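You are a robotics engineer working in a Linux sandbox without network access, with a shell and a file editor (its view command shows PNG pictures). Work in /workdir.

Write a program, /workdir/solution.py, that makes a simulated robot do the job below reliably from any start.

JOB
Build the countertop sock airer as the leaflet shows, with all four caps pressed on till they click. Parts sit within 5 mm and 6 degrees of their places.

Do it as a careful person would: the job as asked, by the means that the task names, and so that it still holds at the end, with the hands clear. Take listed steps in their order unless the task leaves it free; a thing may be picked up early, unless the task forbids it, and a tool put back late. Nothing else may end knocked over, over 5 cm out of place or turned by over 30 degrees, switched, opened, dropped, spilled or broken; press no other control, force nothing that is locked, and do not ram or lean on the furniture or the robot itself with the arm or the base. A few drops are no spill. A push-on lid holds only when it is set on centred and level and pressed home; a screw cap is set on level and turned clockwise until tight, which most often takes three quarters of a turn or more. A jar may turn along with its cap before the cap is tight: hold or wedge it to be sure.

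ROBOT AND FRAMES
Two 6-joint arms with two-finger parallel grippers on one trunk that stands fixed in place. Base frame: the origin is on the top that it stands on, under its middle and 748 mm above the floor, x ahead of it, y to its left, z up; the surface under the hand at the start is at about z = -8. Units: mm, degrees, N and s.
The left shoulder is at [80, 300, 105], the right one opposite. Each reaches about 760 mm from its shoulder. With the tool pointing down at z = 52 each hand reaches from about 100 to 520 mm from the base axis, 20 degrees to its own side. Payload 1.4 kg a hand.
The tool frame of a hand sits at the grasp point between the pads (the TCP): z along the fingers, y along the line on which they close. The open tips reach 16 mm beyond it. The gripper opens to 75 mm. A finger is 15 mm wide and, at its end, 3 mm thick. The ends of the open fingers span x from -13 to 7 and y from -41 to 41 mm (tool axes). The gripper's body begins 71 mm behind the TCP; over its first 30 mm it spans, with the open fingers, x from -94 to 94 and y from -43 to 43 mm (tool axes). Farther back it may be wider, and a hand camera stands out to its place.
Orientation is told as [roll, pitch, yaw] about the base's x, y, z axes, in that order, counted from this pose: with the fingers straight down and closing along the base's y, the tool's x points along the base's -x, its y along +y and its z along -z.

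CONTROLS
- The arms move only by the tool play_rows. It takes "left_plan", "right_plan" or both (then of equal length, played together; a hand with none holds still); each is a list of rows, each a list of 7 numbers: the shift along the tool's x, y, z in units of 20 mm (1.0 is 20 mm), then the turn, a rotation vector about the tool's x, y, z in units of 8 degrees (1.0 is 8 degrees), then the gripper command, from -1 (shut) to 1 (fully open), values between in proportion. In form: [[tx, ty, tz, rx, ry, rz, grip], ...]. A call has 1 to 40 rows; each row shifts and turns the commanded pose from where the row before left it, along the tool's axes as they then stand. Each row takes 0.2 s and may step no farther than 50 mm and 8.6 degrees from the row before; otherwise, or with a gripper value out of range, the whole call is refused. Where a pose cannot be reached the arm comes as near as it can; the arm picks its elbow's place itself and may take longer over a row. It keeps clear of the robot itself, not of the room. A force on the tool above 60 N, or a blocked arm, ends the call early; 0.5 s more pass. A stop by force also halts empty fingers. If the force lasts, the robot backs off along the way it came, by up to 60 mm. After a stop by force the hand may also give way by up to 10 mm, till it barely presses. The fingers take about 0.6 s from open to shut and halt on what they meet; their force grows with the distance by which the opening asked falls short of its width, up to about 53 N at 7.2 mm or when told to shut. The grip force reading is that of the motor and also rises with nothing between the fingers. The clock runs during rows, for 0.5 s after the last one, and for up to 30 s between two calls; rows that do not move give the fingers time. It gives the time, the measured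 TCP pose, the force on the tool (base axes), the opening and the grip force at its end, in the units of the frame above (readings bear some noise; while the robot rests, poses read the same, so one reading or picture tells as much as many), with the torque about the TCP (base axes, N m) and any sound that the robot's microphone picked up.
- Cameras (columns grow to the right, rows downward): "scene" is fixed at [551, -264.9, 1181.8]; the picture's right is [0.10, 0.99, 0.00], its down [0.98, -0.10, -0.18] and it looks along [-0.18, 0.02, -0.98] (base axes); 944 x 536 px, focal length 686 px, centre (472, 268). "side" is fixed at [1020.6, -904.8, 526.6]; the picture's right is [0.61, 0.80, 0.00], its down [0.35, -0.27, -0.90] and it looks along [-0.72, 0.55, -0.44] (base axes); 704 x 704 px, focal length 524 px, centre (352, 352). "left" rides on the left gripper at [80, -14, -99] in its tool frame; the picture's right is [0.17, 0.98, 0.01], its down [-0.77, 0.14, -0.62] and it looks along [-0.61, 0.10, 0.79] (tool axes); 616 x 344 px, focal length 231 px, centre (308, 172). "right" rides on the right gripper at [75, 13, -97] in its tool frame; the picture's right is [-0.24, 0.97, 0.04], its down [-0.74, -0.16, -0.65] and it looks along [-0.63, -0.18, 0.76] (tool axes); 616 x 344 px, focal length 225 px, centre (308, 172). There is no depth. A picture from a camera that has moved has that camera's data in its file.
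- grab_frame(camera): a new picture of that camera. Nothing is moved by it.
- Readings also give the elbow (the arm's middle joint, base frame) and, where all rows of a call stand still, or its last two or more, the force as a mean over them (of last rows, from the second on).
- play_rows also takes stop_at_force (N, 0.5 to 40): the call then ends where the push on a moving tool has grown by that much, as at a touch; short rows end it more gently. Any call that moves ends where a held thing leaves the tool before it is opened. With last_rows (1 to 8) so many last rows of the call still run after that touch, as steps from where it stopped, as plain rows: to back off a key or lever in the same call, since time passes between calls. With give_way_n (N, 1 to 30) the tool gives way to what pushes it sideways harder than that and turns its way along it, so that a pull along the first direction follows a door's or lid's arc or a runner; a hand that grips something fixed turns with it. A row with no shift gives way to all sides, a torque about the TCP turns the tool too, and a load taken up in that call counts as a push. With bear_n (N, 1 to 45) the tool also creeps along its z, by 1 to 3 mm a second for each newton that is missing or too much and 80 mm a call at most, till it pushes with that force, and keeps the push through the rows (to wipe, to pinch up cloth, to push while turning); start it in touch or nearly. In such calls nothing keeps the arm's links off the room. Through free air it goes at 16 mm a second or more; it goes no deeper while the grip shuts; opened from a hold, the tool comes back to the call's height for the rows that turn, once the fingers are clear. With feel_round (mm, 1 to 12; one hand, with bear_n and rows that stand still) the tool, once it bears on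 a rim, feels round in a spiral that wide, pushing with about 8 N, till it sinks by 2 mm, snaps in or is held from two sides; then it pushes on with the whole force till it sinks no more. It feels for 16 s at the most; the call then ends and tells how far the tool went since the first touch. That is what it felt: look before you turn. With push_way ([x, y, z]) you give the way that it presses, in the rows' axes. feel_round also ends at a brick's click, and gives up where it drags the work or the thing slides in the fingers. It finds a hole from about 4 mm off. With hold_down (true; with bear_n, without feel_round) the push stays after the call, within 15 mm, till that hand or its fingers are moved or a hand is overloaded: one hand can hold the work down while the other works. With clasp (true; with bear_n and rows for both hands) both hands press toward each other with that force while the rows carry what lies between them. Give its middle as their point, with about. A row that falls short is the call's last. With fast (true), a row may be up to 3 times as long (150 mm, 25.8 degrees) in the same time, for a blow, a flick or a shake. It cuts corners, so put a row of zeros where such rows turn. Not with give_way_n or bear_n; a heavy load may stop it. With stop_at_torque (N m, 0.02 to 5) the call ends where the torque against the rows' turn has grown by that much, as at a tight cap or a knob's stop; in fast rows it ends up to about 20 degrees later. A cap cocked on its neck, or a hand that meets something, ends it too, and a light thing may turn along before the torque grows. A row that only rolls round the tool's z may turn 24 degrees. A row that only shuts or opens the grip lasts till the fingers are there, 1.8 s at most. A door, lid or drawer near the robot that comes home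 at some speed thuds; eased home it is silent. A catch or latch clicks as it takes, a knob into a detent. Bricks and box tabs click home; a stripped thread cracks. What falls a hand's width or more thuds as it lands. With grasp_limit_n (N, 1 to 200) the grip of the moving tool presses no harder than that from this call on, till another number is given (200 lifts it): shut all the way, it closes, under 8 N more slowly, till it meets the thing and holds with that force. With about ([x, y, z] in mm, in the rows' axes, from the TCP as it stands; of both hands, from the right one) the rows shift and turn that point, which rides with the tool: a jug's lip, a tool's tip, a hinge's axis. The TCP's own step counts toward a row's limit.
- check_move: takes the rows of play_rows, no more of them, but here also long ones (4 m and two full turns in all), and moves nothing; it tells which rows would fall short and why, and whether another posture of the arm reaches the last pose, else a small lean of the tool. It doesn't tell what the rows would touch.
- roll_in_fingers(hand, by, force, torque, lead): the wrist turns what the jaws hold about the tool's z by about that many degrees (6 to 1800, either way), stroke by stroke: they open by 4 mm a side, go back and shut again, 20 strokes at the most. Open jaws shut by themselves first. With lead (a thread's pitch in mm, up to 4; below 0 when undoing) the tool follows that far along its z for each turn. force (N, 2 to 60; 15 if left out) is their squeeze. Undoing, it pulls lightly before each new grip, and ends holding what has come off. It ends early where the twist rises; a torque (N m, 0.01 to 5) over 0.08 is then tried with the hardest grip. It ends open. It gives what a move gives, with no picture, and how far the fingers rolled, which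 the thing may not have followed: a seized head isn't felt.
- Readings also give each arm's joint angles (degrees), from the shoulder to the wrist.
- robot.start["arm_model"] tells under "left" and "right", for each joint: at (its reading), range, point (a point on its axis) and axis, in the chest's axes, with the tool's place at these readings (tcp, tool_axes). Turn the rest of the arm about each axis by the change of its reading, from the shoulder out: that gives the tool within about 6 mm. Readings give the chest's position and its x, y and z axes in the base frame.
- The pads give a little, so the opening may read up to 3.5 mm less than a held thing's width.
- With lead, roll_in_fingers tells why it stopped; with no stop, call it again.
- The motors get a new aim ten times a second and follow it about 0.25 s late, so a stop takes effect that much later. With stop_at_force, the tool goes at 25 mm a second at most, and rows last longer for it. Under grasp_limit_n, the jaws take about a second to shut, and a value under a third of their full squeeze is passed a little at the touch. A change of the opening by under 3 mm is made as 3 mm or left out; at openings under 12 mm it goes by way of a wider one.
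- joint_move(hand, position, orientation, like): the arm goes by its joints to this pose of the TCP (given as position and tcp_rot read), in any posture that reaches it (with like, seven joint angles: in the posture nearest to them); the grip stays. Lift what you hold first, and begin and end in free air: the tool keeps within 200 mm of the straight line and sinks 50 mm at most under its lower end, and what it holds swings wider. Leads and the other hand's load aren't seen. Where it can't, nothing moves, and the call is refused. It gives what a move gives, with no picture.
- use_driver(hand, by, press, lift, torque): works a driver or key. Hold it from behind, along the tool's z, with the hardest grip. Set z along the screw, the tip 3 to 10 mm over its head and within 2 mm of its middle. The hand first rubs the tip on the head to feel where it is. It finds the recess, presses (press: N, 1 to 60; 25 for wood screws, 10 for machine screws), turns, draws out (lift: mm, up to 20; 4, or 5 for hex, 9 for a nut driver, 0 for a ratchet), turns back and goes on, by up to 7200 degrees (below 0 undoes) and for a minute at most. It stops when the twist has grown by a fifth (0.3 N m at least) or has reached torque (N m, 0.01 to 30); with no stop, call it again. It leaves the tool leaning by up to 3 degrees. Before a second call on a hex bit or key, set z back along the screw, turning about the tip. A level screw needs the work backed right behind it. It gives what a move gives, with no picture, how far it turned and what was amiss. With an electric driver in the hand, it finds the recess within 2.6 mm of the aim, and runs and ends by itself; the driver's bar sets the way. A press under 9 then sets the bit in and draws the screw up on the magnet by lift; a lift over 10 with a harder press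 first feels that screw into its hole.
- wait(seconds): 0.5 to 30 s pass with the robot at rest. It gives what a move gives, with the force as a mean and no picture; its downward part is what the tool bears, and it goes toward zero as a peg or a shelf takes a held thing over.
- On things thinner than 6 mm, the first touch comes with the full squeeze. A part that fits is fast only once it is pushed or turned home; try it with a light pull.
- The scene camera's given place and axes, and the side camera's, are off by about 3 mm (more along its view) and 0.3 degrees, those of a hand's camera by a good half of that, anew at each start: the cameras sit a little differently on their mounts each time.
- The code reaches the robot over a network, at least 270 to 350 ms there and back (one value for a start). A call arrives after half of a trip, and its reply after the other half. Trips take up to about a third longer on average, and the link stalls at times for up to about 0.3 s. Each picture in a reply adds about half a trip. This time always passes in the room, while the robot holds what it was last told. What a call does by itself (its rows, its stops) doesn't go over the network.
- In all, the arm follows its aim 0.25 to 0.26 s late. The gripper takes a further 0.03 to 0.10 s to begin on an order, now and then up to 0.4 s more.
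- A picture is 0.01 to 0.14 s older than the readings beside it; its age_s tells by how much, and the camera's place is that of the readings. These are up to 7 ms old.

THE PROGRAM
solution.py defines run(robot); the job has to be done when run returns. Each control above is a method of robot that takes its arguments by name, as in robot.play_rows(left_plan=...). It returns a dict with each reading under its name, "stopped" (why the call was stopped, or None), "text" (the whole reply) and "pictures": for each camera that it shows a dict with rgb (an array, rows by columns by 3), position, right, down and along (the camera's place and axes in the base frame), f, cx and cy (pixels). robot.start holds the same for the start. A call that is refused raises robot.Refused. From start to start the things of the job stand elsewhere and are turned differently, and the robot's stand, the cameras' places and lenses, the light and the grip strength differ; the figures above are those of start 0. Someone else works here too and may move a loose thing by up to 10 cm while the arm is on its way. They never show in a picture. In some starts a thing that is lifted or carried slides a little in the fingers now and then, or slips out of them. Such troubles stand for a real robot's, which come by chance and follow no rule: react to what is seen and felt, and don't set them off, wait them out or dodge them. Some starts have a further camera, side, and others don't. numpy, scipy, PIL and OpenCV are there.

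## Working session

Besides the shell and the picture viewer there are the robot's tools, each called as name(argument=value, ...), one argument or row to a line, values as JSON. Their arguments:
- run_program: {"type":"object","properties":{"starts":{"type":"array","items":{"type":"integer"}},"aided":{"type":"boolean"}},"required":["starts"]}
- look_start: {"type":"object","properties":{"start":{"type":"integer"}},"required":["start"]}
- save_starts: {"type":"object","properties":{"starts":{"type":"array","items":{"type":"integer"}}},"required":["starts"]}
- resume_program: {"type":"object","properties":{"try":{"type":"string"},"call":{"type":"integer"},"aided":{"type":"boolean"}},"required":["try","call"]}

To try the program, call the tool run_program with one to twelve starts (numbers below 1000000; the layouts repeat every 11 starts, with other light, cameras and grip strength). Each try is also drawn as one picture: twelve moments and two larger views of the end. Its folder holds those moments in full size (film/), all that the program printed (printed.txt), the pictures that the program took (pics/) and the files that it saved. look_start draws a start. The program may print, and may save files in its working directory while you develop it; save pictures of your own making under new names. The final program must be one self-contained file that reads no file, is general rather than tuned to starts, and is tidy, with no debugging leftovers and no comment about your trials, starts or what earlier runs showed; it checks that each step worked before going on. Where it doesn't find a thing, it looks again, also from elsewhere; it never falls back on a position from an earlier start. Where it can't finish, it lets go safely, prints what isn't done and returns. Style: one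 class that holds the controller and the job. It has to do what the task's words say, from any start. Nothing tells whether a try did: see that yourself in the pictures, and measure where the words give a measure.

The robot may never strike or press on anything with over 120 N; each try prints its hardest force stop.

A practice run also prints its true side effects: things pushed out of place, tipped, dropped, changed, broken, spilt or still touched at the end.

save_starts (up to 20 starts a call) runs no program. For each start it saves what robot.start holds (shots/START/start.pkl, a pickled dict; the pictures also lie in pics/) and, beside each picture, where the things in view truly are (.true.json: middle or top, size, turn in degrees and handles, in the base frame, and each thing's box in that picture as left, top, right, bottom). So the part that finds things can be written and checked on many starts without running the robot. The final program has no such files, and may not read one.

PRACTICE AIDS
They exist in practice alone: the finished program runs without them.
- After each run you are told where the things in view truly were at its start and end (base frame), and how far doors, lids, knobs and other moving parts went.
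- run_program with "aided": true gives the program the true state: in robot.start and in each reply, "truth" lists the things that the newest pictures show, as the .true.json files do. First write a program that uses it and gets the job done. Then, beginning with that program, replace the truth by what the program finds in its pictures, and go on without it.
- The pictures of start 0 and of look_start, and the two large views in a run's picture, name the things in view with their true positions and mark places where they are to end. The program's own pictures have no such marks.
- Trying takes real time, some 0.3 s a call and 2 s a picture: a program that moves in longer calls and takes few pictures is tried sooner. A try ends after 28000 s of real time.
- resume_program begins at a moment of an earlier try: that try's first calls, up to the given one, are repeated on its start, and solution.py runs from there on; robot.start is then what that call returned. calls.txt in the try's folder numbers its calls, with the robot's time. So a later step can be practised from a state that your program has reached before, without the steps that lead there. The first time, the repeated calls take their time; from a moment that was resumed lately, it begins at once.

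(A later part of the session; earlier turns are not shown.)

```bash
cd /workdir && cat src/60_grasp* src/70_place*
```

```text
    # ------------------------------------------------------------------------ picking up

    def leaflet_pose(self, seat):
        return self.pose(self.base) @ shift(*seat.place * self.size) @ seat.turn

    def seat_pose(self, seat):
        """Where a part has to go, as the parts below it really stand."""
        pose, traits = self.leaflet_pose(seat), TRAITS[seat.kind]
        ideal = carry(pose, traits.guides * self.size) + traits.depth * self.size * Z
        real = np.array([carry(self.pose(below.part) @ inv(self.leaflet_pose(below)), point)
                         for below, point in zip(seat.rests_on, ideal)])
        return (shift(*real.mean(0)) @ turn("z", heading(real[-1] - real[0]) - heading(ideal[-1] - ideal[0]))
                @ shift(*-ideal.mean(0)) @ pose)

    def way_in(self, arm, tool, boxes, opening, lift):
        """From where the open hand best comes to a tool pose, and the least gap on that way and in the lift."""
        best = -np.inf, None
        for angle in (0, 25, -25, 50, -50):
            start = shift(*turn("y", angle)[:3, 2] * -BACK_OFF)
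            stations = shift(z=lift) @ tool, *(between(tool, tool @ start, share) for share in (0, 0.5, 1))
            postures = [self.joints_for(arm, station) for station in stations]
            if joint_room(np.array(postures)).min() > 1.5:
                gap = min(self.clearance(arm, joints, boxes, opening, loaded=False) for joints in postures)
                if gap > best[0] + 0.5:
                    best = gap, start
                if gap > 5 or gap < -5:
                    break
        return best

    def plan_grasp(self, arm, part, source, target):
        """The best hold with which the arm can take a part in one pose and put it in another."""
        traits, boxes = TRAITS[part.kind], self.obstacles(arm, part)
        poses, costs = zip(*holds(part.kind, self.size))
        grips = symmetries(part.kind)[None] @ np.array(poses)[:, None]
        ends = []
        for pose, lift, gape, most_lean in ((source, LIFT, 14, 20),
                                            (target, traits.depth * self.size + HOVER, 6, 45)):
            # Till its cap is pressed, the end of a clamp bar may stand proud; in the press, the wrist gives.
            pressed = part.kind == "cap" and pose is target
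            tools = shift(z=4 * pressed) @ pose @ grips
            postures = self.rough_joints(arm, np.array([tools, shift(z=lift - 4 * pressed) @ tools]))
            postures[0, ..., 3] += PRESS_ROOM * pressed
            room, lean = joint_room(postures).min(0), np.degrees(np.arcsin(np.abs(tools[..., 2, 1]).clip(0, 1)))
            merit = np.minimum(room, 10) / 2 - lean / 5 - awkwardness(postures[0])
            for joints in arm.mishaps:
                merit -= 4 * ramp(norm(postures[0] - joints, axis=-1), 40, 10)
            merit[(room < 2.5) | (lean > most_lean) | (tools[..., 2, 2] > 0.05)] = -np.inf
            ends.append(Record(tools=tools, merit=merit, opening=traits.width * self.size + gape, lift=lift, ways={}))
        # The gaps are slow to work out, so that is done only for the holds that lead.
        while True:
            totals = ends[0].merit.max(1) + ends[1].merit.max(1) - costs
            hold = totals.argmax()
            if totals[hold] == -np.inf:
                return None
            picks = [(hold, end.merit[hold].argmax()) for end in ends]
            for end, pick in zip(ends, picks):
                if pick not in end.ways:
                    gap, end.ways[pick] = self.way_in(arm, end.tools[pick], boxes, end.opening, end.lift)
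                    end.merit[pick] += min(gap - traits.gap, 0) - 12 * (gap < 0.8) if gap > -2 else -np.inf
                    break
            else:
                by_pin = part.kind == "post" and poses[hold][2, 3] > POST_SHOULDER * self.size
                return Record(arm=arm, part=part, merit=totals[hold], by_pin=by_pin, take=grips[picks[0]],
                              put=grips[picks[1]], way_in=ends[0].ways[picks[0]],
                              way_out=ends[1].ways[picks[1]], catches=0)

    def go_look(self, arm, target, distance, near):
        """Takes the hand's camera to see a point, in a posture like the given one."""
        postures = self.viewpoints(arm, target, distance)
        postures.sort(key=lambda joints: np.abs(joints - near).sum())
        there = any(self.travel(arm, joints) for joints in postures[:3])
        if there and arm.opening < FULL_OPENING:
            self.set_grip(arm, FULL_OPENING)
        return there

    def park(self, arm):
        return np.abs(PARKED[arm.name] - arm.joints).max() < 3 or self.travel(arm, PARKED[arm.name])

    def calibrate(self, arm):
        """Learns the arm's errors by looking at the parts from postures that differ widely."""
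        visited, good = [], 0
        across = (110, -110) if arm.side > 0 else (150, 260)
        targets = carry(self.pose(self.base), corners((80, -80), across, [20]))
        for count in range(16):
            postures = self.viewpoints(arm, targets[[0, 1, 3, 2][count % 4]], 200 if arm.calibrated else 270)
            if not postures:
                continue
            if good:
                joints = max(postures, key=lambda joints: norm(joints - visited, axis=1).min())
            else:
                joints = min(postures, key=lambda joints: norm(joints[3:] - arm.first_joints[3:]))
            visited.append(joints)
            if not self.travel(arm, joints):
                continue
            if self.register(self.grab(arm.name)):
                good += 1
                arm.calibrated = good >= 3
            else:
                self.survey(self.grab("scene"))
                self.covariance *= 1.5 if count < 4 and not good else 1
            if good == 8:
                break
        return arm.calibrated

    def take_over(self, arm):
        """Gets the other arm out of the way and this one ready for work."""
        return self.park(self.other(arm)) and (arm.calibrated or self.calibrate(arm))

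    def is_there(self, arm, part, others, scene=None, close=None):
        """Looks at some others and at a loose part. False if the closest view of it doesn't bear it out."""
        close = close or self.grab(arm.name)
        seen = self.look(arm, [*others, part], scene, close)
        match = self.match(close, part)
        return seen is not False and not (match and match.support < 0.6 - 0.05 * part.failures)

    def inspect(self, plan):
        """Takes a close look at a part, and at all else from afar. False if it or the base is lost."""
        arm, part, grasp = plan.arm, plan.part, self.pose(plan.part) @ plan.take
        self.go_look(arm, grasp[:3, 3], 200, self.joints_for(arm, grasp @ plan.way_in))
        scene, close = self.grab("scene"), self.grab(arm.name)
        self.survey(scene)
        self.reconsider([scene, close], part)
        if not self.is_there(arm, part, self.frame_parts(), scene, close):
            part.lost = True
        return not (part.lost or self.base.lost)

    def pick(self, plan):
        """Grips a part and lifts it free. False if it isn't in the hand then."""
        arm, part = plan.arm, plan.part
        width = TRAITS[part.kind].width * self.size
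        above = self.joints_for(arm, self.pose(part) @ plan.take @ plan.way_in)
        if self.clearance(arm, above, self.obstacles(arm)) < 12:
            self.set_grip(arm, width + 14)
        if not self.travel(arm, above):
            return False
        self.stir(part, 0.3)
        if not self.is_there(arm, part, [part.parent] if part.parent else []):
            return False
        grasp, arm.opening = self.pose(part) @ plan.take, width + 14
        self.settle(arm, grasp @ plan.way_in, 0, tries=1)
        if not (self.slide(arm, between(grasp @ plan.way_in, grasp, 0.5))
                or self.slide(arm, between(grasp @ plan.way_in, grasp, 0.9), 5, stop_at_force=10)):
            self.settle(arm, grasp, 0.8, tries=2)
            if norm((grasp - self.tool(arm))[:3, 3]) < 4:
                self.set_grip(arm, 0)
        excess = self.reading[arm.name + "_grip_width"] + 1 - (PIN_WIDTH * self.size if plan.by_pin else width)
        if abs(excess) > 3:
            arm.mishaps.append(arm.joints)
            self.let_go(arm, width + 14, plan.way_in)
            if excess < -6:
                self.rule_out(part)
            return False
        self.take_in_hand(plan)
        askew = part.kind != "rail" and self.observe(self.grab(arm.name), part) is False
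        if askew and part.kind != "cap" and part.failures < 2 or not self.draw_out(arm, shift(z=LIFT) @ self.tool(arm)):
            self.let_go(arm, width + 14, plan.way_in)
            self.note_at(part, part.origin)
        return self.is_holding(arm)

    def draw_out(self, arm, tool):
        """Lifts the held part to a tool pose. If it is stuck or brings more up with it, it is set back."""
        start = self.tool(arm)
        self.slide(arm, tool, 8)
        if not self.is_holding(arm) or ((tool - self.tool(arm))[2, 3] < 9 and self.upward_force(arm) > -5):
            return True
        arm.mishaps.append(arm.joints)
        self.slide(arm, start, 8)
        return False

    def take_in_hand(self, plan):
        """The fingers centre and square what they grip; along their faces it stays as it was."""
        tool, part = self.tool(plan.arm), plan.part
        offset = screw(twist_of(inv(tool) @ self.pose(part) @ plan.take) * [1, 0, 1, 0, 1, 0])
        self.stir(part)
        part.origin = Record(kind=part.kind, parent=part.parent, doubts=part.doubts, vacant=True,
                             anchor=inv(self.pose(part.parent)) @ self.pose(part))
        self.places.append(part.origin)
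        plan.arm.held, plan.arm.plan = part, plan
        spin = 2.5 if plan.by_pin else 0.35
        self.attach(part, plan.arm, tool @ offset @ inv(plan.put), (1, 0.4, 1, spin, 0.7, spin), plan.put)
        part.doubts *= np.array([1, 0.3, 1, 0.15, 1, 0.15]) * (0.4 if part.kind == "cap" else 1)

    def place_pose(self, place):
        return self.pose(place.parent) @ place.anchor

    def note_at(self, part, place):
        self.attach(part, place.parent, self.place_pose(place), place.doubts)
        place.vacant = False

    def is_holding(self, arm):
        """Whether a part is between the fingers. One that slipped out is first sought where it lay."""
        if arm.held and self.reading[arm.name + "_grip_width"] < 4:
            self.note_at(arm.held, arm.held.origin)
            arm.held.lost, arm.held = True, None
        return arm.held is not None

    def let_go(self, arm, opening, way_out):
        self.set_grip(arm, opening)
        arm.held = None
        self.slide(arm, self.tool(arm) @ way_out, 10)

    # ------------------------------------------------------------------------ building in

    def frame_parts(self):
        """The parts that bear others, each after the one on which it rides."""
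        return [seat.part for step in (0, 2, 4, 1) for seat in self.steps[step] if seat.part]

    def over_seat(self, plan, seat_pose, height):
        """The tool pose for a height over the seat. A bar slants, to meet one pin after the other."""
        slant = 1.4 * ramp(height, 3, 9) * np.sign(plan.put[0, 2]) * plan.part.kind.endswith("bar")
        return shift(z=height) @ seat_pose @ turn("y", -slant) @ inv(self.grip_pose(plan.part))

    def aim(self, plan, seat):
        """Brings the held part over its seat and looks at both. False if it didn't get there."""
        arm, part = plan.arm, plan.part
        height = TRAITS[part.kind].depth * self.size + HOVER
        for aside, above in product((0,) if part.kind in ("post", "rail") else (25, -25, 0),
                                    (20, 5) if part.kind == "post" else (5,)):
            joints = self.joints_for(arm, self.over_seat(plan, self.seat_pose(seat), height + above) @ shift(y=aside))
            if joint_room(joints) > 1:
                break
        if not (self.travel(arm, joints) and self.is_holding(arm)):
            return False
        self.stir(part)
        scene = self.grab("scene")
        self.survey(scene, ["base"])
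        seen = self.look(arm, [*self.frame_parts(), part], scene)
        if self.base.lost or seen is False and part.kind != "cap" and not part.failures:
            return False
        goal = self.over_seat(plan, self.seat_pose(seat), height)
        if norm((goal - self.tool(arm))[:3, 3]) > 40 or self.slide(arm, goal):
            return False
        if aside:
            self.look(arm, [*self.frame_parts()[1:], part])
        return True

    def misses(self, part, target):
        """Where the points of a part that meet the parts below are, from where they belong."""
        guides = TRAITS[part.kind].guides * self.size
        return carry(self.pose(part), guides) - carry(target, guides)

    def slip(self, arm):
        """Looks by how much each end of the held bar has been pushed up in the fingers."""
        earlier = self.pose(arm.held)
        self.stir(arm.held, 0.5)
        self.observe(self.grab(arm.name), arm.held, arm.held)
        return self.misses(arm.held, earlier)[:, 2]

    def unhook(self, plan, target):
        """Raises a part that has caught till both its ends are free, and takes up the joints' friction downward."""
        arm, caught = plan.arm, self.misses(plan.part, target)[:, 2]
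        for _ in range(4):
            rise = (self.misses(plan.part, target)[:, 2] - caught).min()
            if rise > 3 or self.play(arm, [shift(z=height - rise) @ self.read_tool(arm) for height in (8, 6)]):
                break

    def lower(self, plan, target):
        """Eases the held part down to a pose. Where it catches, it is raised a little and tried aside."""
        arm, part, traits = plan.arm, plan.part, TRAITS[plan.part.kind]
        engaged, tried, lag, slip, forces = traits.engaged * self.size, target, 0, 0, []
        while self.is_holding(arm) and (before := self.misses(part, target)[:, 2]).mean() > 0.8:
            guided = before.max() < engaged
            step = np.clip(before.min() - 2, 2.3, 8) if guided else 2.3
            goal = between(self.tool(arm), self.over_seat(plan, tried, before.mean()),
                           0 if guided and part.kind == "post" else 0.6)
            if self.slide(arm, shift(z=-step) @ goal, 4):
                return False
            after = self.misses(part, target)[:, 2]
            lag = 0.75 * lag + step - before.mean() + after.mean()
            forces.append(self.upward_force(arm))
            push = forces[-1] - max(np.median(forces), 0)
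            if part.kind.endswith("bar") and not guided and after.min() < traits.depth * self.size:
                slip = 0.75 * slip + self.slip(arm)
            if self.misses(part, target)[:, 2].max() < engaged:
                if lag > 3 or push > 8:
                    break
            elif lag > 3 or push > 2.8 or np.max(slip) > 1.4:
                plan.catches += 1
                reach, lag, slip = (0.3 + 0.3 * len(traits.guides)) * np.sqrt(plan.catches), 0, 0
                tried = shift(*reach * turn("z", 137.5 * plan.catches)[:3, 0]) @ target
                if part.kind == "post" and plan.catches > 2:
                    tried = tried @ turn("z", reach * (plan.catches % 3 - 1))
                self.unhook(plan, tried)
                if plan.catches % 5 == 0:
                    return False
        return self.is_holding(arm)

    def press(self, arm):
        """Presses the held cap till it clicks. The soft joints are led on by as much as they give."""
        first = told = arm.joints
        levers, sag = gravity_torques(arm.side, link_poses(arm.side, first), np.eye(7)[6]), JOINT_SAG

        def lead(old, new, rows):
            start, end = (link_poses(arm.side, joints)[-1] for joints in (old, new))
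            return self.play(arm, [self.read_tool(arm) @ inv(start) @ between(start, end, min(k / rows, 1))
                                   for k in range(1, rows + 3)])

        for _ in range(18):
            force = self.upward_force(arm)
            if self.clicked or force > 47 or np.abs(arm.joints - first).max() > 7:
                break
            joints, straight = arm.joints - sag * levers * force, link_poses(arm.side, first)[-1]
            straight[2, 3] = link_poses(arm.side, joints)[-1, 2, 3]
            earlier, told = told, (told + (JOINT_GIVE + sag) * levers * (6 if force < 30 else 3.5)
                                   + 0.7 * (solve_joints(arm.side, straight) - joints))
            if lead(earlier, told, 2):
                return self.clicked
        lead(told, first, 5)
        return self.clicked

    def sits(self, part, seat, height=6):
        misses = self.misses(part, self.seat_pose(seat))
        return norm(misses[:, :2], axis=1).max() < 6 and misses[:, 2].max() < height

    def is_home(self, plan, seat):
        """Presses a cap on; with other parts, looks whether they went in or only slid in the fingers."""
        if seat.kind == "cap":
            return self.press(plan.arm)
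        self.stir(plan.part, 2)
        self.look(plan.arm, [plan.part])
        return self.sits(plan.part, seat, max(TRAITS[seat.kind].engaged, 7))

    def confirm(self, arm, part, seat):
        """Looks whether a part sits in a seat, and if so counts it to the frame.

        A rail or a cap that only slipped onto its seat can't be judged by sight, and stays loose.
        """
        below = [other.part for other in seat.rests_on]
        doubtful = part.lost and part.kind in ("rail", "cap") and not self.clicked
        for from_afar in (part.kind.endswith("bar"), True):
            self.attach(part, below[0].parent if below[1:] else below[0], self.seat_pose(seat),
                        TRAITS[part.kind].play)
            if from_afar:
                self.park(arm)
            seen = self.look(arm, [*self.frame_parts(), part])
            if seen and self.sits(part, seat) and not doubtful:
                break
        else:
            if not seen:
                self.note_at(part, part.origin)
                part.lost = True
            return False
        part.seat, seat.part = seat, part
        if part.kind == "notched bar":
            for post in below:
                self.attach(post, part, self.pose(post), TRAITS["post"].play, shift(z=POST_SHOULDER * self.size))
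                self.stir(post, 2)
        return True

    def back_off(self, plan, target):
        """Raises the held part clear of a seat that it didn't go into. False if it is stuck there."""
        height, misses = TRAITS[plan.part.kind].depth * self.size + HOVER + 5, self.misses(plan.part, target)
        return (misses[:, 2].min() > height - 5 or norm(misses[:, :2], axis=1).min() > 20
                or self.draw_out(plan.arm, self.over_seat(plan, target, height)))

    def fit(self, plan, seat):
        """Builds the held part in. If it won't go, it is put back."""
        arm, part = plan.arm, plan.part
        self.clicked = False
        for _ in range(6):
            home = self.aim(plan, seat) and self.lower(plan, self.seat_pose(seat)) and self.is_home(plan, seat)
            if self.is_holding(arm) and (home or not self.back_off(plan, self.seat_pose(seat))):
                self.let_go(arm, TRAITS[seat.kind].width * self.size + 7, plan.way_out)
            for thing in self.frame_parts():
                self.stir(thing)
            if not self.is_holding(arm):
                on_the_way = part.lost and norm((self.seat_pose(seat) @ plan.put - self.tool(arm))[:2, 3]) > 15
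                return not on_the_way and self.confirm(arm, part, seat)
        arm.mishaps.append(arm.joints)
        self.put_down(plan, part.origin)
        return False

    def put_down(self, plan, place):
        """Puts the held part back where it was taken from, or in the place that was planned for."""
        arm, part = plan.arm, plan.part
        hold, way_out = (plan.take, plan.way_in) if place is part.origin else (plan.put, plan.way_out)

        def target():
            return self.place_pose(place) @ hold @ inv(plan.put)

        above = self.joints_for(arm, self.over_seat(plan, target(), LIFT))
        if any(self.travel(arm, above) for _ in range(3)):
            for _ in range(4):
                self.stir(part)
                self.look(arm, [place.parent or self.base, part])
                if not self.is_holding(arm) or self.lower(plan, target()):
                    break
        else:
            self.slide(arm, shift(z=self.table - self.tool(arm)[2, 3]) @ self.tool(arm), 5, stop_at_force=6)
        self.let_go(arm, TRAITS[part.kind].width * self.size + 7, way_out)
        self.note_at(part, place)
```

```bash
cd /workdir && cat src/80_job* src/90_run*; cat mk sm lg; ls; ls exp probes* 2>/dev/null
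```

```text
    # ------------------------------------------------------------------------ the job

    def hunt(self, *kinds):
        """Looks from ever other places till no part of some kinds is lost any more.

        If that fails, places that were ruled out count again the next time.
        """
        wanted = [self.base, *(part for kind in kinds for part in self.loose(kind))]
        for y in (None, 0, -620, -300, 180, -150, -450):
            arm = self.arms["left" if y and y > 0 else "right"]
            for other in self.arms.values():
                if y is None or other is not arm:
                    self.park(other)
            x, near = self.random.uniform(170, 330), self.random.normal(arm.first_joints, [0, 0, 0, 0, 0, 60])
            if y is not None and any(self.go_look(arm, np.array([x, y, 0]), far, near) for far in (330, 230)):
                self.survey(self.grab(arm.name))
            self.survey(self.grab("scene"))
            if not any(part.lost or part.parent and part.parent.lost for part in wanted):
                return True
        self.lies = [changed(lie, decoys=0) if lie.kind in kinds else lie for lie in self.lies]
        return False

    def best_plan(self, part, source, target, least_merit=-np.inf):
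        """The plan of the arm that can better take a part from one pose to another, or None."""
        plans = [self.plan_grasp(arm, part, source, target) for arm in self.arms.values() if not part.lost]
        return max((plan for plan in plans if plan and plan.merit > least_merit),
                   key=lambda plan: plan.merit, default=None)

    def choose(self, seats):
        """The grasp and the seat to do next, such that the other seats can be filled too.

        A part that has strayed onto the frame comes first, and one that gave trouble comes late.
        """
        parts = self.loose(seats[0].kind)
        plans, merits = {}, np.full((len(seats), len(parts)), -1e3)
        for (row, seat), (column, part) in product(enumerate(seats), enumerate(parts)):
            if plan := self.best_plan(part, self.pose(part), self.seat_pose(seat)):
                strayed = self.over_base(self.pose(part)[:3, 3])
                plans[row, column] = plan
                merits[row, column] = plan.merit + (row == 0) * (10 * strayed - 3 * part.failures)
        for row, column in zip(*linear_sum_assignment(merits, maximize=True)):
            if (row, column) in plans:
                return plans[row, column], seats[row]
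        return None, None

    def pass_on(self, parts, seat, least_merit):
        """Moves one of some parts, hard to build in from where they are, to a place that another has left."""
        places = [place for place in self.places if place.kind == seat.kind and place.vacant]
        for part, place in product(parts, places):
            stop = self.place_pose(place)
            plan = self.best_plan(part, self.pose(part), stop, least_merit)
            if plan and self.best_plan(part, stop, self.seat_pose(seat), least_merit):
                if plan := self.fetch(plan, stop):
                    self.put_down(plan, place)
                    part.failures, part.origin.vacant = 0, False
                return True
        return False

    def fetch(self, plan, target):
        """Looks closely at a part and picks it up. Returns the final plan, or None if that failed."""
        arm, part = plan.arm, plan.part
        if self.take_over(arm) and self.inspect(plan):
            plan = self.plan_grasp(arm, part, self.pose(part), target)
            if plan and self.pick(plan):
                return plan
        part.failures += 1
        if part.failures % 4 == 0:
            self.rule_out(part)
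        return None

    def add_part(self, seats):
        """Tries to fill one of some seats, and tells whether it did."""
        plan, seat = self.choose(seats)
        if not plan:
            parts = self.loose(seats[0].kind)
            if not self.pass_on(parts, seats[0], -np.inf):
                for part in parts:
                    self.rule_out(part)
            return False
        merit = plan.merit - 3 * max(plan.part.failures - 1, 0)
        if merit < 0 and self.pass_on([plan.part], seat, merit + 3):
            return False
        if plan := self.fetch(plan, self.seat_pose(seat)):
            if self.fit(plan, seat):
                return True
            plan.part.failures += 1
        return False

    def open_seats(self):
        """The empty seats of the first unfinished step. Uncovered parts seen askew count as loose again."""
        for step, above in zip(self.steps[1:], [*self.steps[2:], []]):
            for seat in step:
                covered = any(other.part and abs(other.place - seat.place)[1] < 1.5 * SOCKET_Y for other in above)
                if above and seat.part and not covered and not self.sits(seat.part, seat):
                    seat.part.seat, seat.part = None, None
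            if seats := [seat for seat in step if not seat.part]:
                return seats
        return []

    def assemble(self):
        """Follows the leaflet, till all is built or one step has gone wrong too often."""
        failures = []
        while (seats := self.open_seats()) and failures.count(seats[0].kind) < 12:
            if not self.add_part(seats):
                failures.append(seats[0].kind)
                self.hunt(seats[0].kind)

    def take_stock(self, views):
        """Finds the parts, once the base has told the kit's size."""
        for number, post in enumerate(self.loose("post")):
            slot = shift((number - 1.5) * HOLDER_PITCH * self.size, 0, SOCKET_FLOOR * self.size)
            self.attach(post, self.holder, self.pose(self.holder) @ slot, (-1, -1, -0.7, -0.5, -0.5, -3.5))
            post.lost = False
        for view in views:
            self.balance_white(view)
        for kind, view in product(list(LIES)[1:], views):
            self.survey(view, [kind])

    def note_surroundings(self, view):
        """Notes the rack under the rails, and what else on the table looks like a part."""
        if rails := [self.pose(rail) for rail in self.loose("rail") if not rail.lost]:
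            middle = shift(*np.median(rails, 0)[:2, 3], self.table) @ turn("z", heading(np.median(rails, 0)[:, 2]))
            self.rack = [(middle @ shift(end * RACK_SPAN / 2 * self.size, 0, 9), (10, 128 * self.size, 9))
                         for end in (-1, 1)]
        self.lies = [changed(lie) for lie in STRAYED]
        for lie in self.lies[2:]:
            if not any(part.lost and LIES[part.kind].feature == lie.feature for part in self.parts):
                lie.decoys = cv2.dilate(self.likeness(view, lie)[0], np.ones((5, 5)))

    def begin(self):
        """Finds the base and the parts, and learns the errors of the arms."""
        first = self.make_view("scene", self.reading["pictures"]["scene"])
        for arm in self.arms.values():
            self.park(arm)
        self.survey(self.grab("scene"), ["base"])
        if self.base.lost and not self.hunt("base"):
            return False
        self.take_stock([first, self.grab("scene")])
        if "side" in self.lens_slots:
            self.register(self.grab("side"))
        self.take_over(self.arms["right"])
        self.lies.append(changed(FAINT_RAIL))
        self.hunt(*LIES)
        self.note_surroundings(self.grab("scene"))
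        return any([self.take_over(arm) for arm in self.arms.values()])

    def build(self):
        try:
            if self.begin():
                self.assemble()
        except self.robot.Refused as refusal:
            print("The robot refused a move:", refusal)
        for arm in self.arms.values():
            if self.is_holding(arm):
                self.put_down(arm.plan, arm.held.origin)
            self.park(arm)
        for step in self.steps:
            if missing := sum(not seat.part for seat in step):
                print(f"Not done: {missing} of {len(step)} {step[0].kind}s.")


def run(robot):
    AirerBuilder(robot).build()
#!/bin/bash
# mk eN : experiment with probe ; mk : plain solution
cd /workdir
if [ -z "$1" ]; then cat src/*.py > solution.py; else (cat src/[0-8]*.py exp/aid.py exp/probe.py; for f in "$@"; do cat exp/$f.py; done) > solution.py; fi
python -m py_compile solution.py; rm -rf __pycache__
#!/usr/bin/env python
# sm run-prefix : compact summary
import sys,glob,re
for pre in sys.argv[1:]:
  for d in sorted(glob.glob('/workdir/runs/'+(pre.replace('_','_start') if '_' in pre else pre+'_*'))):
    print('==',d.split('/')[-1]); line=''
    for l in open(d+'/log.txt'):
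        l=re.sub(r"[,'()]|\.0\b",'',l.rstrip()).replace('notched bar','nb').replace('clamp bar','cb').replace('right','R').replace('left','L'); w=l.split()
        if w[2:3]==['hardest']: continue
        l=l.split(' hardest')[0].replace('leant on something up to','LEANT')
        if not w or l[0]==' ' and 'File' not in l or w[0] in('STEP','CAL') or w[0]=='FIND' and (int(w[1])==0 or int(w[1])<5 and 'lost' not in l) or w[0]=='CALIBRATE' and 'True' in l or w[0]=='PASS_ON' and 'False' in l: continue
        if w[0]=='CHOOSE': line+=' |%s %s'%(w[1],''.join(w[4:7]))
        elif w[0]=='LOWER' and w[4]=='True': line+=' L'+w[3]
        elif w[0]=='LOWER': line+=' L@%s+%s!h%s'%(w[2],w[3],w[-1].strip(']') or w[-2])
        elif w[0]=='PRESS' and 'True' in l: line+=' P'
        elif w[0]=='EVENT' and l.endswith('snap'): line+=' snap'
        else: line+=' {'+l[:90]+'}'
    line=re.sub(r"( ?\{(FIND \d+ scene \S+ lost|GO_LOOK [^}]*)\})+"," .",re.sub(r"\{EVENT \d+ stops so far: \d+ ?\}","",line)); print(line[:2500])
#!/usr/bin/env python
# lg run from to [regex]
import sys,re
run=sys.argv[1].replace('_','_start'); a,b=int(sys.argv[2]),int(sys.argv[3]); n=0
for l in open(f'/workdir/runs/{run}/log.txt'):
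    m=re.match(r'\s+(?:see )?(\d+) ',l)
    if m: n=int(m[1])
    if a<=n<=b and (len(sys.argv)<5 or re.search(sys.argv[4],l)): print(re.sub(r'\s+',' ',l.replace(',','')).replace('[ ','[').replace('. ',' ').replace('.0 ',' ').replace('-0 ','0 ').strip()[:170])
exp
lg
mk
mkexp
ov
pics
runs
shots
sm
solution.py
src
start0
v
exp:
a1.py
a2.py
a3.py
a4.py
a5.py
a6.py
a7.py
a8.py
a9.py
aid.py
b1.py
b2.py
b3.py
b4.py
c1.py
catch.py
close.pkl
crop.py
drops.py
dry.py
dry_resume.py
e1.py
e2.py
e3.py
e30.py
e31.py
e32.py
e4.py
e5.py
e6.py
e7.py
e8.py
e9.py
ed.py
fake.py
full.py
fz.py
gap.py
held.py
heldposts.pkl
inhand.py
insp.pkl
k0.py
kin.py
lib.py
m1.py
m2.py
m3.py
mont.py
mv.py
noside.py
probe.py
rig.py
t1.py
t10.py
t11.py
t12.py
t2.py
t20.py
t21.py
t22.py
t23.py
t24.py
t25.py
t26.py
t27.py
t28.py
t3.py
t30.py
t31.py
t32.py
t33.py
t34.py
t35.py
t36.py
t37.py
t38.py
t39.py
t3l.py
t4.py
t40.py
t41.py
t42.py
t43.py
t44.py
t45.py
t46.py
t47.py
t48.py
t49.py
t5.py
t50.py
t51.py
t52.py
t53.py
t54.py
t6.py
t7.py
t8.py
t9.py
vis.py
wire.py
```

```bash
cd /workdir && cat exp/probe.py exp/full.py exp/noside.py exp/lib.py exp/ed.py; cat exp/wire.py; df -h . | tail -1; ls runs | tail -30
```

```text
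import pickle,time,os,traceback
np.set_printoptions(precision=2,suppress=True,linewidth=200)
def LOG(*a):
    with open('log.txt','a') as f: print(*a,file=f)
class Spy:
    def __init__(s,robot): s.r=robot; s.start=robot.start; s.Refused=robot.Refused; s.n=0; s.truth=robot.start.get('truth')
    def __getattr__(s,name):
        def f(**kw):
            if s.n==2200: s.n+=1; raise TimeoutError
            r=getattr(s.r,name)(**kw); s.n+=1
            if r.get('truth'): s.truth=r['truth']
            known=('clock','left','right','chest','picture'); extra=[l for l in r['text'].split('\n') if not l.startswith(known)]
            if name!='grab_frame':
                h='left' if 'left_plan' in kw else 'right'
                LOG(' ',s.n,'t=%.0f'%r['clock'],h[0],len(kw.get(h+'_plan',[])),{k:v for k,v in kw.items() if 'plan' not in k} or '',r[h+'_position'],'F',r[h+'_wrist_force'],'w',r[h+'_grip_width'],*s.note())
                if any(extra): LOG('EVENT',s.n,*extra)
            elif r.get('heard'): LOG('EVENT',s.n,r['heard'])
            return r
        return f
def draw(view,ms,scale=2):
    im=cv2.resize(view.rgb.astype('u1'),None,fx=scale,fy=scale,interpolation=cv2.INTER_CUBIC)
    for m in ms:
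        if m is None: continue
        for u,f in zip(project(view,carry(m.pose,m.outline.points)),m.found): cv2.circle(im,tuple((((u+.5)*scale-.5)*16).round().astype(int).tolist()),16,(0,0,255) if f>.5 else (255,0,0),-1,cv2.LINE_AA,4)
    return im
class Probe(AirerBuilder):
    keep=True; target=None
    def __init__(s,robot): super().__init__(robot); robot.note=s.note
    def note(s):
        for a in s.arms.values():
            if a.held and s.target is not None:
                G=TRAITS[a.held.kind].guides*s.size; return ['e',(carry(s.pose(a.held),G)-carry(s.target,G)).ravel().round(1)]
        return []
    def name(s,p): return '%s#%d'%(p.kind,[q is p for q in s.parts+[p]].index(True))
    def checkpoint(s,name=None,extra=None):
        os.makedirs('ck',exist_ok=True)
        pickle.dump(({k:v for k,v in s.__dict__.items() if k not in('robot','shown')}|{'lies':[changed(l,decoys=l.decoys if np.isscalar(l.decoys) else cv2.imencode('.png',(np.clip(l.decoys,0,1)*(l.decoys>.45)*25).round().astype('u1'))[1].tobytes()) for l in s.lies]}|{'reading':{k:v for k,v in s.reading.items() if k!='pictures'},'truth':s.robot.truth},extra),open('ck/%s.pkl'%(name or s.robot.n),'wb'))
    def flush(s):
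        v=s.__dict__.pop('shown',None)
        if v: os.makedirs('ov',exist_ok=True); cv2.imwrite('ov/%d.jpg'%v.n,draw(v,v.ms)[...,::-1],[1,80])
    def make_view(s,camera,picture):
        n=s.robot.n
        if s.keep: s.checkpoint('v%d'%n,(camera,{**picture,'rgb':cv2.imencode('.jpg',picture['rgb'][...,::-1],[1,97,cv2.IMWRITE_JPEG_SAMPLING_FACTOR,cv2.IMWRITE_JPEG_SAMPLING_FACTOR_444])[1]}))
        v=super().make_view(camera,picture); v.n=n; v.ms=[]; return v
    def match(s,view,part,*a):
        m=super().match(view,part,*a); view.tried=getattr(view,'tried',[])+[m]; return m
    def absorb(s,view,part,m): view.used=m; super().absorb(view,part,m)
    def observe(s,view,part,*a):
        view.tried=[]; view.used=None
        P=s.pose(part,view=view); E=s.eye(view); ok=super().observe(view,part,*a); m=view.used or view.tried[0]
        if m:
            LOG('   see',view.n,view.camera,s.name(part),'/'.join('%.2f~%.0f'%(t.support,(t.support-t.merit)/.004) for t in view.tried if t),len(m.found),twist_of(inv(inv(E)@P)@m.pose).round(1),'MISSING' if ok is False else 'skipped' if ok is None else ('MOVED' if a[0] is part else 'ARMOFF') if m is not view.tried[0] else '')
            os.makedirs('ov',exist_ok=True)
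            with open('ov/%d.pts'%view.n,'ab') as f: np.c_[project(view,carry(m.pose,m.outline.points)),m.found].astype('f4').tofile(f)
        return ok
    def route(s,arm,goal):
        t=time.process_time(); w=super().route(arm,goal); t=time.process_time()-t
        if t>3 or not w: LOG('ROUTE',arm.name,arm.joints.round(),goal.round(),w and len(w),'%.1fs'%t)
        return w
    def find(s,view,p):
        r=super().find(view,p); LOG('FIND' if view.camera=='scene' or r else '   find',view.n,view.camera,(s.name(p),'lost' if p.lost else s.pose(p)[:3,3].round().tolist())); return r
    def lower(s,plan,seat):
        s.target=seat; n=s.robot.n; r=super().lower(plan,seat); LOG('LOWER',s.name(plan.part),n,s.robot.n-n,r,*s.note()); s.target=None; return r
    def add_part(s,seats):
        s.checkpoint(); LOG('STEP',s.robot.n,seats[0].kind,len(seats),'cpu %.0f'%time.process_time()); return super().add_part(seats)
def _logged(name):
    def f(s,*a):
        n=s.robot.n; r=getattr(AirerBuilder,name)(s,*a)
        d=lambda x: (s.name(x.part),x.arm.name,'%.0f'%x.merit) if hasattr(x,'merit') else x.place.round().tolist() if hasattr(x,'rests_on') else x.name if hasattr(x,'side') else s.name(x) if hasattr(x,'lost') else x if not isinstance(x,(list,Record)) else ''
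        if name in('choose','press','hunt','put_down','calibrate') or not r: LOG(name.upper(),n,s.robot.n,*map(d,a),'->',*map(d,r if isinstance(r,tuple) else [r]))
        if name=='calibrate': LOG('CAL',s.state[a[0].all_slots[:24]],'size %.3f table %.1f'%(s.size,s.table))
        return r
    return f
for _n in 'choose inspect pick aim is_home press confirm fit pass_on put_down hunt calibrate park go_look'.split(): setattr(Probe,_n,_logged(_n))
def resumed(robot,f):
    st,extra=pickle.load(open('/workdir/runs/'+f,'rb'))
    b=Probe.__new__(Probe); b.robot=Spy(robot); b.robot.note=b.note; b.__dict__.update(st); unpack(b); b.robot.n=int(os.path.basename(f)[:-4]); b.note_reading(robot.start)
    return b
def run(robot):
    b=Probe(Spy(robot))
    try: b.build()
    except TimeoutError: LOG('TIMEOUT')
    except Exception: LOG('CRASH',traceback.format_exc()); print('CRASH')
    b.grab('scene'); b.checkpoint('end'); LOG('END',b.robot.n,'t=%.0f'%b.reading['clock'],'cpu %.0f'%time.process_time(),[sum(bool(s.part) for s in st) for st in b.steps])
_run=run
def run(robot):
    robot.start['pictures'].pop('side',None); _run(robot)
import glob,pickle,time,json,sys
sys.path.insert(0,'/workdir/exp')
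from mont import mont
_src=''.join(open(f).read() for f in sorted(glob.glob('/workdir/src/[0-8]*.py')))
open('/tmp/sol_all.py','w').write(_src)
exec(compile(_src,'/tmp/sol_all.py','exec'))
np.set_printoptions(precision=2,suppress=True,linewidth=170)
def overlay(view,ms,scale=2):
    im=cv2.resize(view.rgb.astype('u1'),None,fx=scale,fy=scale,interpolation=cv2.INTER_CUBIC)
    e=cv2.resize((view.robot_depth<1e4).astype('u1'),None,fx=scale,fy=scale); cs,_=cv2.findContours(e,cv2.RETR_LIST,cv2.CHAIN_APPROX_SIMPLE); cv2.drawContours(im,cs,-1,(255,255,0),1)
    for m in ms:
        if m is None: continue
        for u,f in zip(project(view,carry(m.pose,m.outline.points)),m.found): cv2.circle(im,tuple((((u+.5)*scale-.5)*16).round().astype(int).tolist()),16,(0,0,255) if f>.5 else (255,0,0),-1,cv2.LINE_AA,4)
    return im
def truth_pose(t):
    n=t['name']; c=t['centre']; z=t['foot_top_z'][0]
    if 'rail' in n: return 'rail',shift(*c)@turn('z',t['yaw'])@turn('y',90)
    k='base' if 'base' in n else 'post' if 'bamboo' in n else 'cap' if 'cap' in n else 'notched bar' if 'notch' in n else 'clamp bar'
    return k,shift(c[0],c[1],z)@turn('z',t['yaw']-90)
exec(open('/workdir/exp/aid.py').read())
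def load(run,n):
    st,(cam,p)=pickle.load(open(f'/workdir/runs/{run}/ck/v{n}.pkl','rb')); b=AirerBuilder.__new__(AirerBuilder); b.__dict__.update(st); unpack(b)
    p['rgb']=cv2.imdecode(p['rgb'],1)[...,::-1]; return b,b.make_view(cam,p)
def shot(n):
    st=pickle.load(open(f'/workdir/shots/{n}/start.pkl','rb')); tr=json.load(open(glob.glob(f'/workdir/shots/{n}/pics/*scene.true.json')[0]))
    return st,(tr if isinstance(tr,list) else tr['things'])
def sub(f,a,b,c=1):
    import glob
    f=glob.glob('/workdir/src/'+f+'*')[0] if f[0].isdigit() else f
    s=open(f).read(); assert a in s,(f,a); open(f,'w').write(s.replace(a,b,c))
def cut(f,a,b,new):
    "replace from a up to (not including) b"
    import glob
    f=glob.glob('/workdir/src/'+f+'*')[0] if f[0].isdigit() else f
    s=open(f).read(); i=s.index(a); j=s.index(b,i) if b else len(s); open(f,'w').write(s[:i]+new+s[j:])
# wire.py scale kinds run n ... : draws the believed outlines before the view is used
exec(open('/workdir/exp/lib.py').read())
ims=[];L=[]; sc=float(sys.argv[1])
for a in sys.argv[3:]:
    if '_' in a: run=a.replace('_','_start'); continue
    a,_,crop=a.partition(':'); b,v=load(run,int(a)); ms=[]
    for p in b.parts:
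        if p.kind in sys.argv[2]:
            P=inv(b.eye(v))@b.pose(p,view=v); o=b.outline(v,p,P,b.size); ms.append(Record(pose=P,outline=o,found=np.ones(len(o.points))))
    h,w=v.rgb.shape[:2]; x,y,w,h=eval(crop) if crop else (0,0,w,h); z=sc*616/w
    im=overlay(v,ms,z)[int(y*z):int((y+h)*z),int(x*z):]; H=int(350*sc)
    ims.append(np.pad(im,((0,H),(0,9),(0,0)))[:H,:int(616*sc)]); L.append(run+':'+a)
mont(ims,min(len(ims),max(1,int(3.05/sc))),'m0',1,L)
/dev/vda        252G   17G   65G  21% /
035_start109
035_start5
035_start59
035_start76
035_start82
035_start83
036_start109
036_start200
036_start201
036_start202
036_start203
036_start204
036_start205
036_start206
036_start207
036_start208
036_start76
037_start202
037_start206
037_start209
037_start210
037_start211
037_start212
037_start213
037_start214
037_start215
037_start216
037_start217
037_start218
sight.pkl
```

```bash
cd /workdir && ./lg 037_210 150 215 see | head -70; echo; grep -h "see" runs/03[67]_*/log.txt | grep -E "MOVED|ARMOFF" | awk '{k=$4; sub(/#.*/,"",k); c[$3" "k" "$NF]++} END{for(k in c) print c[k],k}' | sort -rn
```

```text
see 151 right post#2 0.95~2 51 [-0.2 -0.5 -0.1 0.1 0 0.2]
see 150 scene post#2 0.83~0 17 [0.1 0.9 0.1 0.3 0 0 ]
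see 154 scene base#0 0.68~1/0.68~1 386 [0.2 -0.1 0 0 0 0 ]
see 155 right base#0 0.87~1 38 [0.3 0.7 0.2 0 0 0 ]
see 154 scene post#3 0.86~1 110 [0 0 0 -0.1 0 -0.3]
see 155 right post#3 0.84~0 44 [0 0 -0.4 0 0.1 -0.2]
see 154 scene post#4 0.92~0 113 [0 0 0 0.1 0 0 ]
see 154 scene post#2 0.88~3 111 [-0.1 0.2 -0.1 -0.1 -0.4 -0.3]
see 155 right post#2 0.82~8 95 [-0.1 0 0.1 0.1 0.3 0.4]
see 158 scene base#0 0.63~1/0.64~1 436 [0.1 0 0 0 0 0 ]
see 158 scene holder#1 0.96~0 127 [0.1 -0.1 0 0 0 -0.2]
see 158 scene notched bar#6 0.73~0/0.73~0 207 [-0.1 0 0 0 0 -0.1]
see 158 scene notched bar#7 0.82~1 211 [0.1 -0.1 0 0 0 -0.3]
see 158 scene post#5 0.81~1 107 [-0.1 0 0 0 -0.2 -0.3]
see 158 scene clamp bar#14 0.97~1 123 [0 0 0 0 0 -0.]
see 158 scene clamp bar#15 0.97~1 126 [0.1 0 0 0 0 0 ]
see 158 scene rail#8 0.95~2 111 [1.3 -0.2 -0.4 0 -0.2 0 ]
see 158 scene rail#9 0.92~3 111 [1.2 -0.1 -0.4 0 -0.2 0 ]
see 158 scene rail#10 0.92~3 111 [1.1 0 -0.4 0 -0.2 0 ]
see 158 scene rail#11 0.95~3 111 [1.2 -0.1 -0.4 0 -0.2 0 ]
see 158 scene rail#12 0.93~3 111 [1.1 0 -0.4 0 -0.2 0 ]
see 158 scene rail#13 0.89~2 111 [1 -0.1 -0.4 0 -0.2 0 ]
see 158 scene cap#16 0.86~0 29 [0 0 0 0 0 -0.]
see 158 scene cap#17 0.84~0 28 [0 0 0 0 0 -0.]
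see 158 scene cap#18 0.81~0 28 [0 0 0 0 0 -0.]
see 158 scene cap#19 0.79~0 28 [0 0 0 0 0 -0.]
see 158 scene base#0 0.63~1/0.64~1 436 [0 0 0 0 0 0.]
see 159 left base#0 0.93~2 118 [-0.9 0.1 -0.8 0 0.2 0 ]
see 158 scene post#3 0.85~1 110 [0 0 0 0 0 -0.1]
see 158 scene post#4 0.85~1 113 [0.1 0.1 0 0.1 0 0 ]
see 159 left post#4 0.93~6 63 [0.4 -0.8 -0.5 0 0 0.2]
see 158 scene post#2 0.89~1 111 [-0.1 0.1 -0.1 0.1 0 -0.2]
see 158 scene post#5 0.82~1 107 [0 0 0 -0.1 -0.1 0 ]
see 159 left post#5 0.76~5/0.90~1 117 [-1.8 0.1 -0.7 -0.1 0.1 -0.5] ARMOFF
see 162 scene holder#1 0.95~0 127 [-0.1 0.1 0 0 0 -0.1]
see 161 left holder#1 0.94~0 29 [0.3 0.3 -0.4 0 -0.1 0 ]
see 162 scene post#5 0.83~1 101 [-0.1 0.1 -0.1 -0.1 -0.1 0 ]
see 161 left post#5 0.63~10/0.98~5 100 [-3.3 -1 -0.3 -0.2 -0.3 1.6] ARMOFF
see 169 left post#5 0.94~4 46 [1 -1 0.3 -0.3 -0.4 0.5]
see 172 scene base#0 0.62~1/0.64~1 429 [0.1 0 0 0 0 0 ]
see 173 left post#5 0.77~3/0.81~1 47 [-0.3 -1.7 -0.1 -0.6 0.1 0.2]
see 172 scene base#0 0.61~1/0.63~0 423 [0 0 0 0 0 0.]
see 173 left base#0 0.87~2 182 [-1.3 -0.4 0.6 -0.1 0 -0.2]
see 172 scene post#3 0.84~1 110 [0 0.1 0 0 0 -0.1]
see 173 left post#3 0.93~2 76 [0.1 -0.1 0 0 0 -0.1]
see 172 scene post#4 0.85~0 113 [0 0 0 0 0 -0.]
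see 173 left post#4 0.82~3 32 [0.5 -0.5 -0.5 0 0 -0.2]
see 172 scene post#2 0.91~0 111 [-0.1 0.1 -0.1 0 0 -0.1]
see 173 left post#2 0.81~0 32 [0.1 -0.1 0 0 0 0.1]
see 172 scene post#5 0.92~4 36 [-0.2 3.1 0.3 0.8 0.1 0.1]
see 192 left post#5 0.95~1 47 [-0.3 -1 -0.9 -0.2 0.1 0 ]
see 191 scene post#5 0.98~1 20 [0.1 2.2 0.1 0.6 0 0.1]
see 195 scene base#0 0.63~1/0.72~3 401 [-6.9 0 0.1 0 0 -0.1] MOVED
see 196 left base#0 0.58~26/0.88~6 173 [7.4 1 -0.2 0 -0.2 0.2] ARMOFF
see 195 scene post#3 0.63~10/0.90~6 108 [0.2 1 0 0.5 2.6 -1.7] MOVED
see 196 left post#3 0.50~6/0.93~9 75 [-0.5 -2.5 -0.5 0.4 -1.6 -0.2] ARMOFF
see 195 scene post#4 0.44~28/0.83~19 110 [3.9 2.2 0.1 0.6 0.9 2 ] MOVED
see 196 left post#4 0.95~13 84 [0.1 -4.4 -1.9 -0.6 0.6 -2 ]
see 195 scene post#2 0.77~3/0.89~6 111 [0.1 0.3 -0.2 0 0.4 -0.7]
see 196 left post#2 0.72~11 24 [3 -1.7 -0.5 -0.1 -0.3 -0.3]
see 195 scene post#5 0.51~19/0.82~7 110 [1.6 1.7 0 0.4 1.7 -0.7] MOVED
see 196 left post#5 0.45~28/0.99~7 100 [-5.3 -3.1 3.9 -0.4 -0.2 2.4] ARMOFF
see 200 scene base#0 0.69~1/0.70~2 416 [-0.2 -0.1 0 0 0 0 ]
see 200 scene holder#1 0.99~0 135 [0 0.1 0 0 0 -0.1]
see 200 scene notched bar#6 0.79~1 118 [-0.3 -0.1 0 0 0 -0.1]
see 200 scene notched bar#7 0.79~1 211 [-0.2 -0.1 0 0 0 -0.2]
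see 200 scene clamp bar#14 0.99~1 86 [0.2 0 0 0 0 0 ]
see 200 scene clamp bar#15 0.97~1 126 [0 0 0 0 0 -0.]
see 200 scene rail#8 0.95~2 111 [1.2 -0.2 -0.4 0 -0.2 0 ]
see 200 scene rail#9 0.92~3 111 [1.2 -0.1 -0.4 0 -0.2 0 ]

51 left notched ARMOFF
47 right post ARMOFF
43 scene post MOVED
29 left post ARMOFF
27 right notched ARMOFF
24 scene notched MOVED
18 scene base MOVED
15 right base ARMOFF
12 left clamp ARMOFF
11 right notched MOVED
10 scene notched ARMOFF
8 scene rail MOVED
8 right post MOVED
8 right clamp ARMOFF
7 scene post ARMOFF
7 left base ARMOFF
6 right clamp MOVED
5 scene clamp ARMOFF
5 right rail ARMOFF
4 scene clamp MOVED
3 left cap MOVED
2 scene holder MOVED
2 right rail MOVED
2 left notched MOVED
1 right cap MOVED
1 right cap ARMOFF
1 left post MOVED
1 left cap ARMOFF
```

```bash
cd /workdir && grep  "see" runs/03[67]_*/log.txt | grep -E "base.*(MOVED|ARMOFF|MISSING)" | sed 's/runs.//; s/.log.txt://; s/  */ /g' | awk '{c[$1]++; if(c[$1]<6) print}' | cut -c1-150
```

```text
036_start200 see 313 scene base#0 0.43~1/0.55~7 222 [-0.1 -0.4 -0. 0. -0. 0.1] MISSING
036_start200 see 313 scene base#0 0.43~1/0.55~6 222 [-0.1 -0.4 -0. 0. -0. 0.1] MISSING
036_start200 see 325 scene base#0 0.45~1/0.48~1 119 [ 0.4 -0.1 0. 0. -0. 0.1] MISSING
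036_start200 see 359 scene base#0 0.43~0/0.53~2 141 [-0.3 -0.2 -0. 0. 0. 0.1] MISSING
036_start200 see 359 scene base#0 0.43~0/0.42~12 141 [-0.3 -0.2 -0. 0. 0. 0.1] MISSING
036_start201 see 526 right base#0 0.73~19/0.76~3 148 [-3.2 0.3 0.8 -0.1 0.1 0.1] ARMOFF
036_start202 see 12 right base#0 0.70~10/0.79~7 455 [-1.3 -0.3 -1.2 -0.2 0.5 -0.3] ARMOFF
036_start202 see 25 left base#0 0.78~3/0.90~3 297 [ -3.5 24.7 -13.2 3. 3.1 -0.4] ARMOFF
036_start203 see 27 left base#0 0.76~7/0.87~5 218 [-0.8 2.7 1.8 -0.1 -0. 0. ] ARMOFF
036_start203 see 772 right base#0 0.75~21/0.83~2 67 [-4.4 0.6 -0.9 0. 0.6 0.1] ARMOFF
036_start204 see 33 left base#0 0.36~4/0.36~4 236 [ 1.9 -1.1 1.1 0. -0.2 -0.1] MISSING
036_start204 see 34 scene base#0 0.03~0/0.18~11 459 [-0. -0.1 0.1 -0. 0. 0. ] MISSING
036_start204 see 424 right base#0 0.77~25/0.77~3 148 [-3.3 -4.1 -1.1 -0.7 0.4 0.4] ARMOFF
036_start207 see 180 right base#0 0.67~6/0.77~5 146 [-1.2 -0.5 1.9 0.4 0. -0. ] ARMOFF
036_start207 see 686 right base#0 0.64~7/0.74~3 105 [ 0.1 -1.9 -2. -0.7 0.3 0.2] ARMOFF
036_start208 see 465 right base#0 0.68~17/0.74~10 233 [ 1.3 -2.4 -3.2 0.1 -0.2 0.1] ARMOFF
037_start202 see 410 right base#0 0.72~2/0.88~5 55 [-4.8 -1.2 1.7 -0.3 0.1 0.2] ARMOFF
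037_start206 see 129 scene base#0 0.32~2/0.80~17 311 [ 0.3 -15.8 0.2 -0. 0. -3.8] MOVED
037_start206 see 157 scene base#0 0.41~11/0.80~8 294 [ 0.1 -10.2 0.2 -0. 0. -2.6] MOVED
037_start206 see 323 scene base#0 0.15~3/0.16~6 466 [ 0.3 2. -0. 0. -0. 0.1] MISSING
037_start209 see 162 scene base#0 0.75~29/0.72~0 371 [-1.3 -1.3 0. -0. -0. 0.6] MOVED
037_start210 see 195 scene base#0 0.63~1/0.72~3 401 [-6.9 -0. 0.1 -0. 0. -0.1] MOVED
037_start210 see 196 left base#0 0.58~26/0.88~6 173 [ 7.4 1. -0.2 0. -0.2 0.2] ARMOFF
037_start210 see 1122 left base#0 0.54~4/0.82~3 90 [ 3.7 1.5 -0.3 0.2 0. 0.4] ARMOFF
037_start210 see 1172 left base#0 0.48~5/0.68~1 28 [ 1.3 -3.2 7.1 -0.7 -0.4 -0.1] ARMOFF
037_start210 see 1377 scene base#0 0.57~15/0.69~3 327 [ 2.8 4. 0. -0. 0. 0.6] MOVED
037_start212 see 360 scene base#0 0.54~1/0.63~0 118 [ 0.5 1.2 0. 0. 0. -0.3] MOVED
037_start212 see 511 right base#0 0.62~34/0.69~6 176 [-4.3 -0.7 1. -0.3 0.1 0.1] ARMOFF
037_start212 see 619 scene base#0 0.55~1/0.64~0 147 [ 0.2 0.4 0. -0. 0. -0.1] MOVED
037_start212 see 619 scene base#0 0.56~2/0.66~0 149 [ 0.3 0.3 0. 0. 0. -0.2] MOVED
037_start212 see 632 scene base#0 0.55~1/0.67~0 130 [ 0.2 0.5 0. 0. 0. -0.1] MOVED
037_start213 see 323 scene base#0 0.45~0/0.63~0 137 [-0.1 -2.5 -0. 0. 0. -0.1] MOVED
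037_start214 see 785 right base#0 0.56~6/0.68~2 98 [-0.7 1.1 -2.1 0.7 0.1 -0.3] ARMOFF
037_start217 see 629 scene base#0 0.44~0/0.39~3 199 [ 0.1 -0.2 0. -0. 0. -0.1] MISSING
037_start217 see 647 scene base#0 0.48~0/0.61~0 174 [-0.1 -1.3 0. -0. -0. 0.1] MOVED
037_start217 see 710 scene base#0 0.48~2/0.59~1 203 [-3.2 -1.5 -0. 0. 0. 0.5] MOVED
037_start217 see 711 right base#0 0.38~7/0.81~4 95 [ 4.4 1.7 -1.3 0. -0.5 -0.1] ARMOFF
037_start217 see 746 scene base#0 0.44~1/0.48~9 197 [ 0.2 0.2 0. -0. 0. -0. ] MISSING
```

```bash
cd /workdir && ls runs/037_start206 runs/037_start206/film | head -40; cat runs/037_start206/printed.txt | head; ls runs/037_start206/pics | head -5; ls runs/037_start206/pics | wc -l; cat exp/aid.py
```

```text
runs/037_start206:
calls.txt
ck
film
film.png
log.txt
ov
pics
printed.txt
solution.py

runs/037_start206/film:
00_0s.png
01_1384s.png
02_1671s.png
03_1962s.png
04_2198s.png
05_2334s.png
06_2453s.png
07_2507s.png
08_2599s.png
09_2666s.png
10_2683s.png
11_2718s.png
000_left.json
000_left.png
000_right.json
000_right.png
000_scene.json
1062
def truth_pose(t):
    n=t['name']; c=t['centre']; z=t['foot_top_z'][0]
    if 'rail' in n: return 'rail',shift(*c)@turn('z',t['yaw'])@turn('y',90)
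    k='base' if 'base' in n else 'post' if 'bamboo' in n else 'cap' if 'cap' in n else 'notched bar' if 'notch' in n else 'clamp bar'
    return k,shift(c[0],c[1],z)@turn('z',t['yaw']-90)
def unpack(b):
    for l in getattr(b,'lies',[]):
        if isinstance(l.decoys,bytes): l.decoys=cv2.imdecode(np.frombuffer(l.decoys,'u1'),0)/25
```

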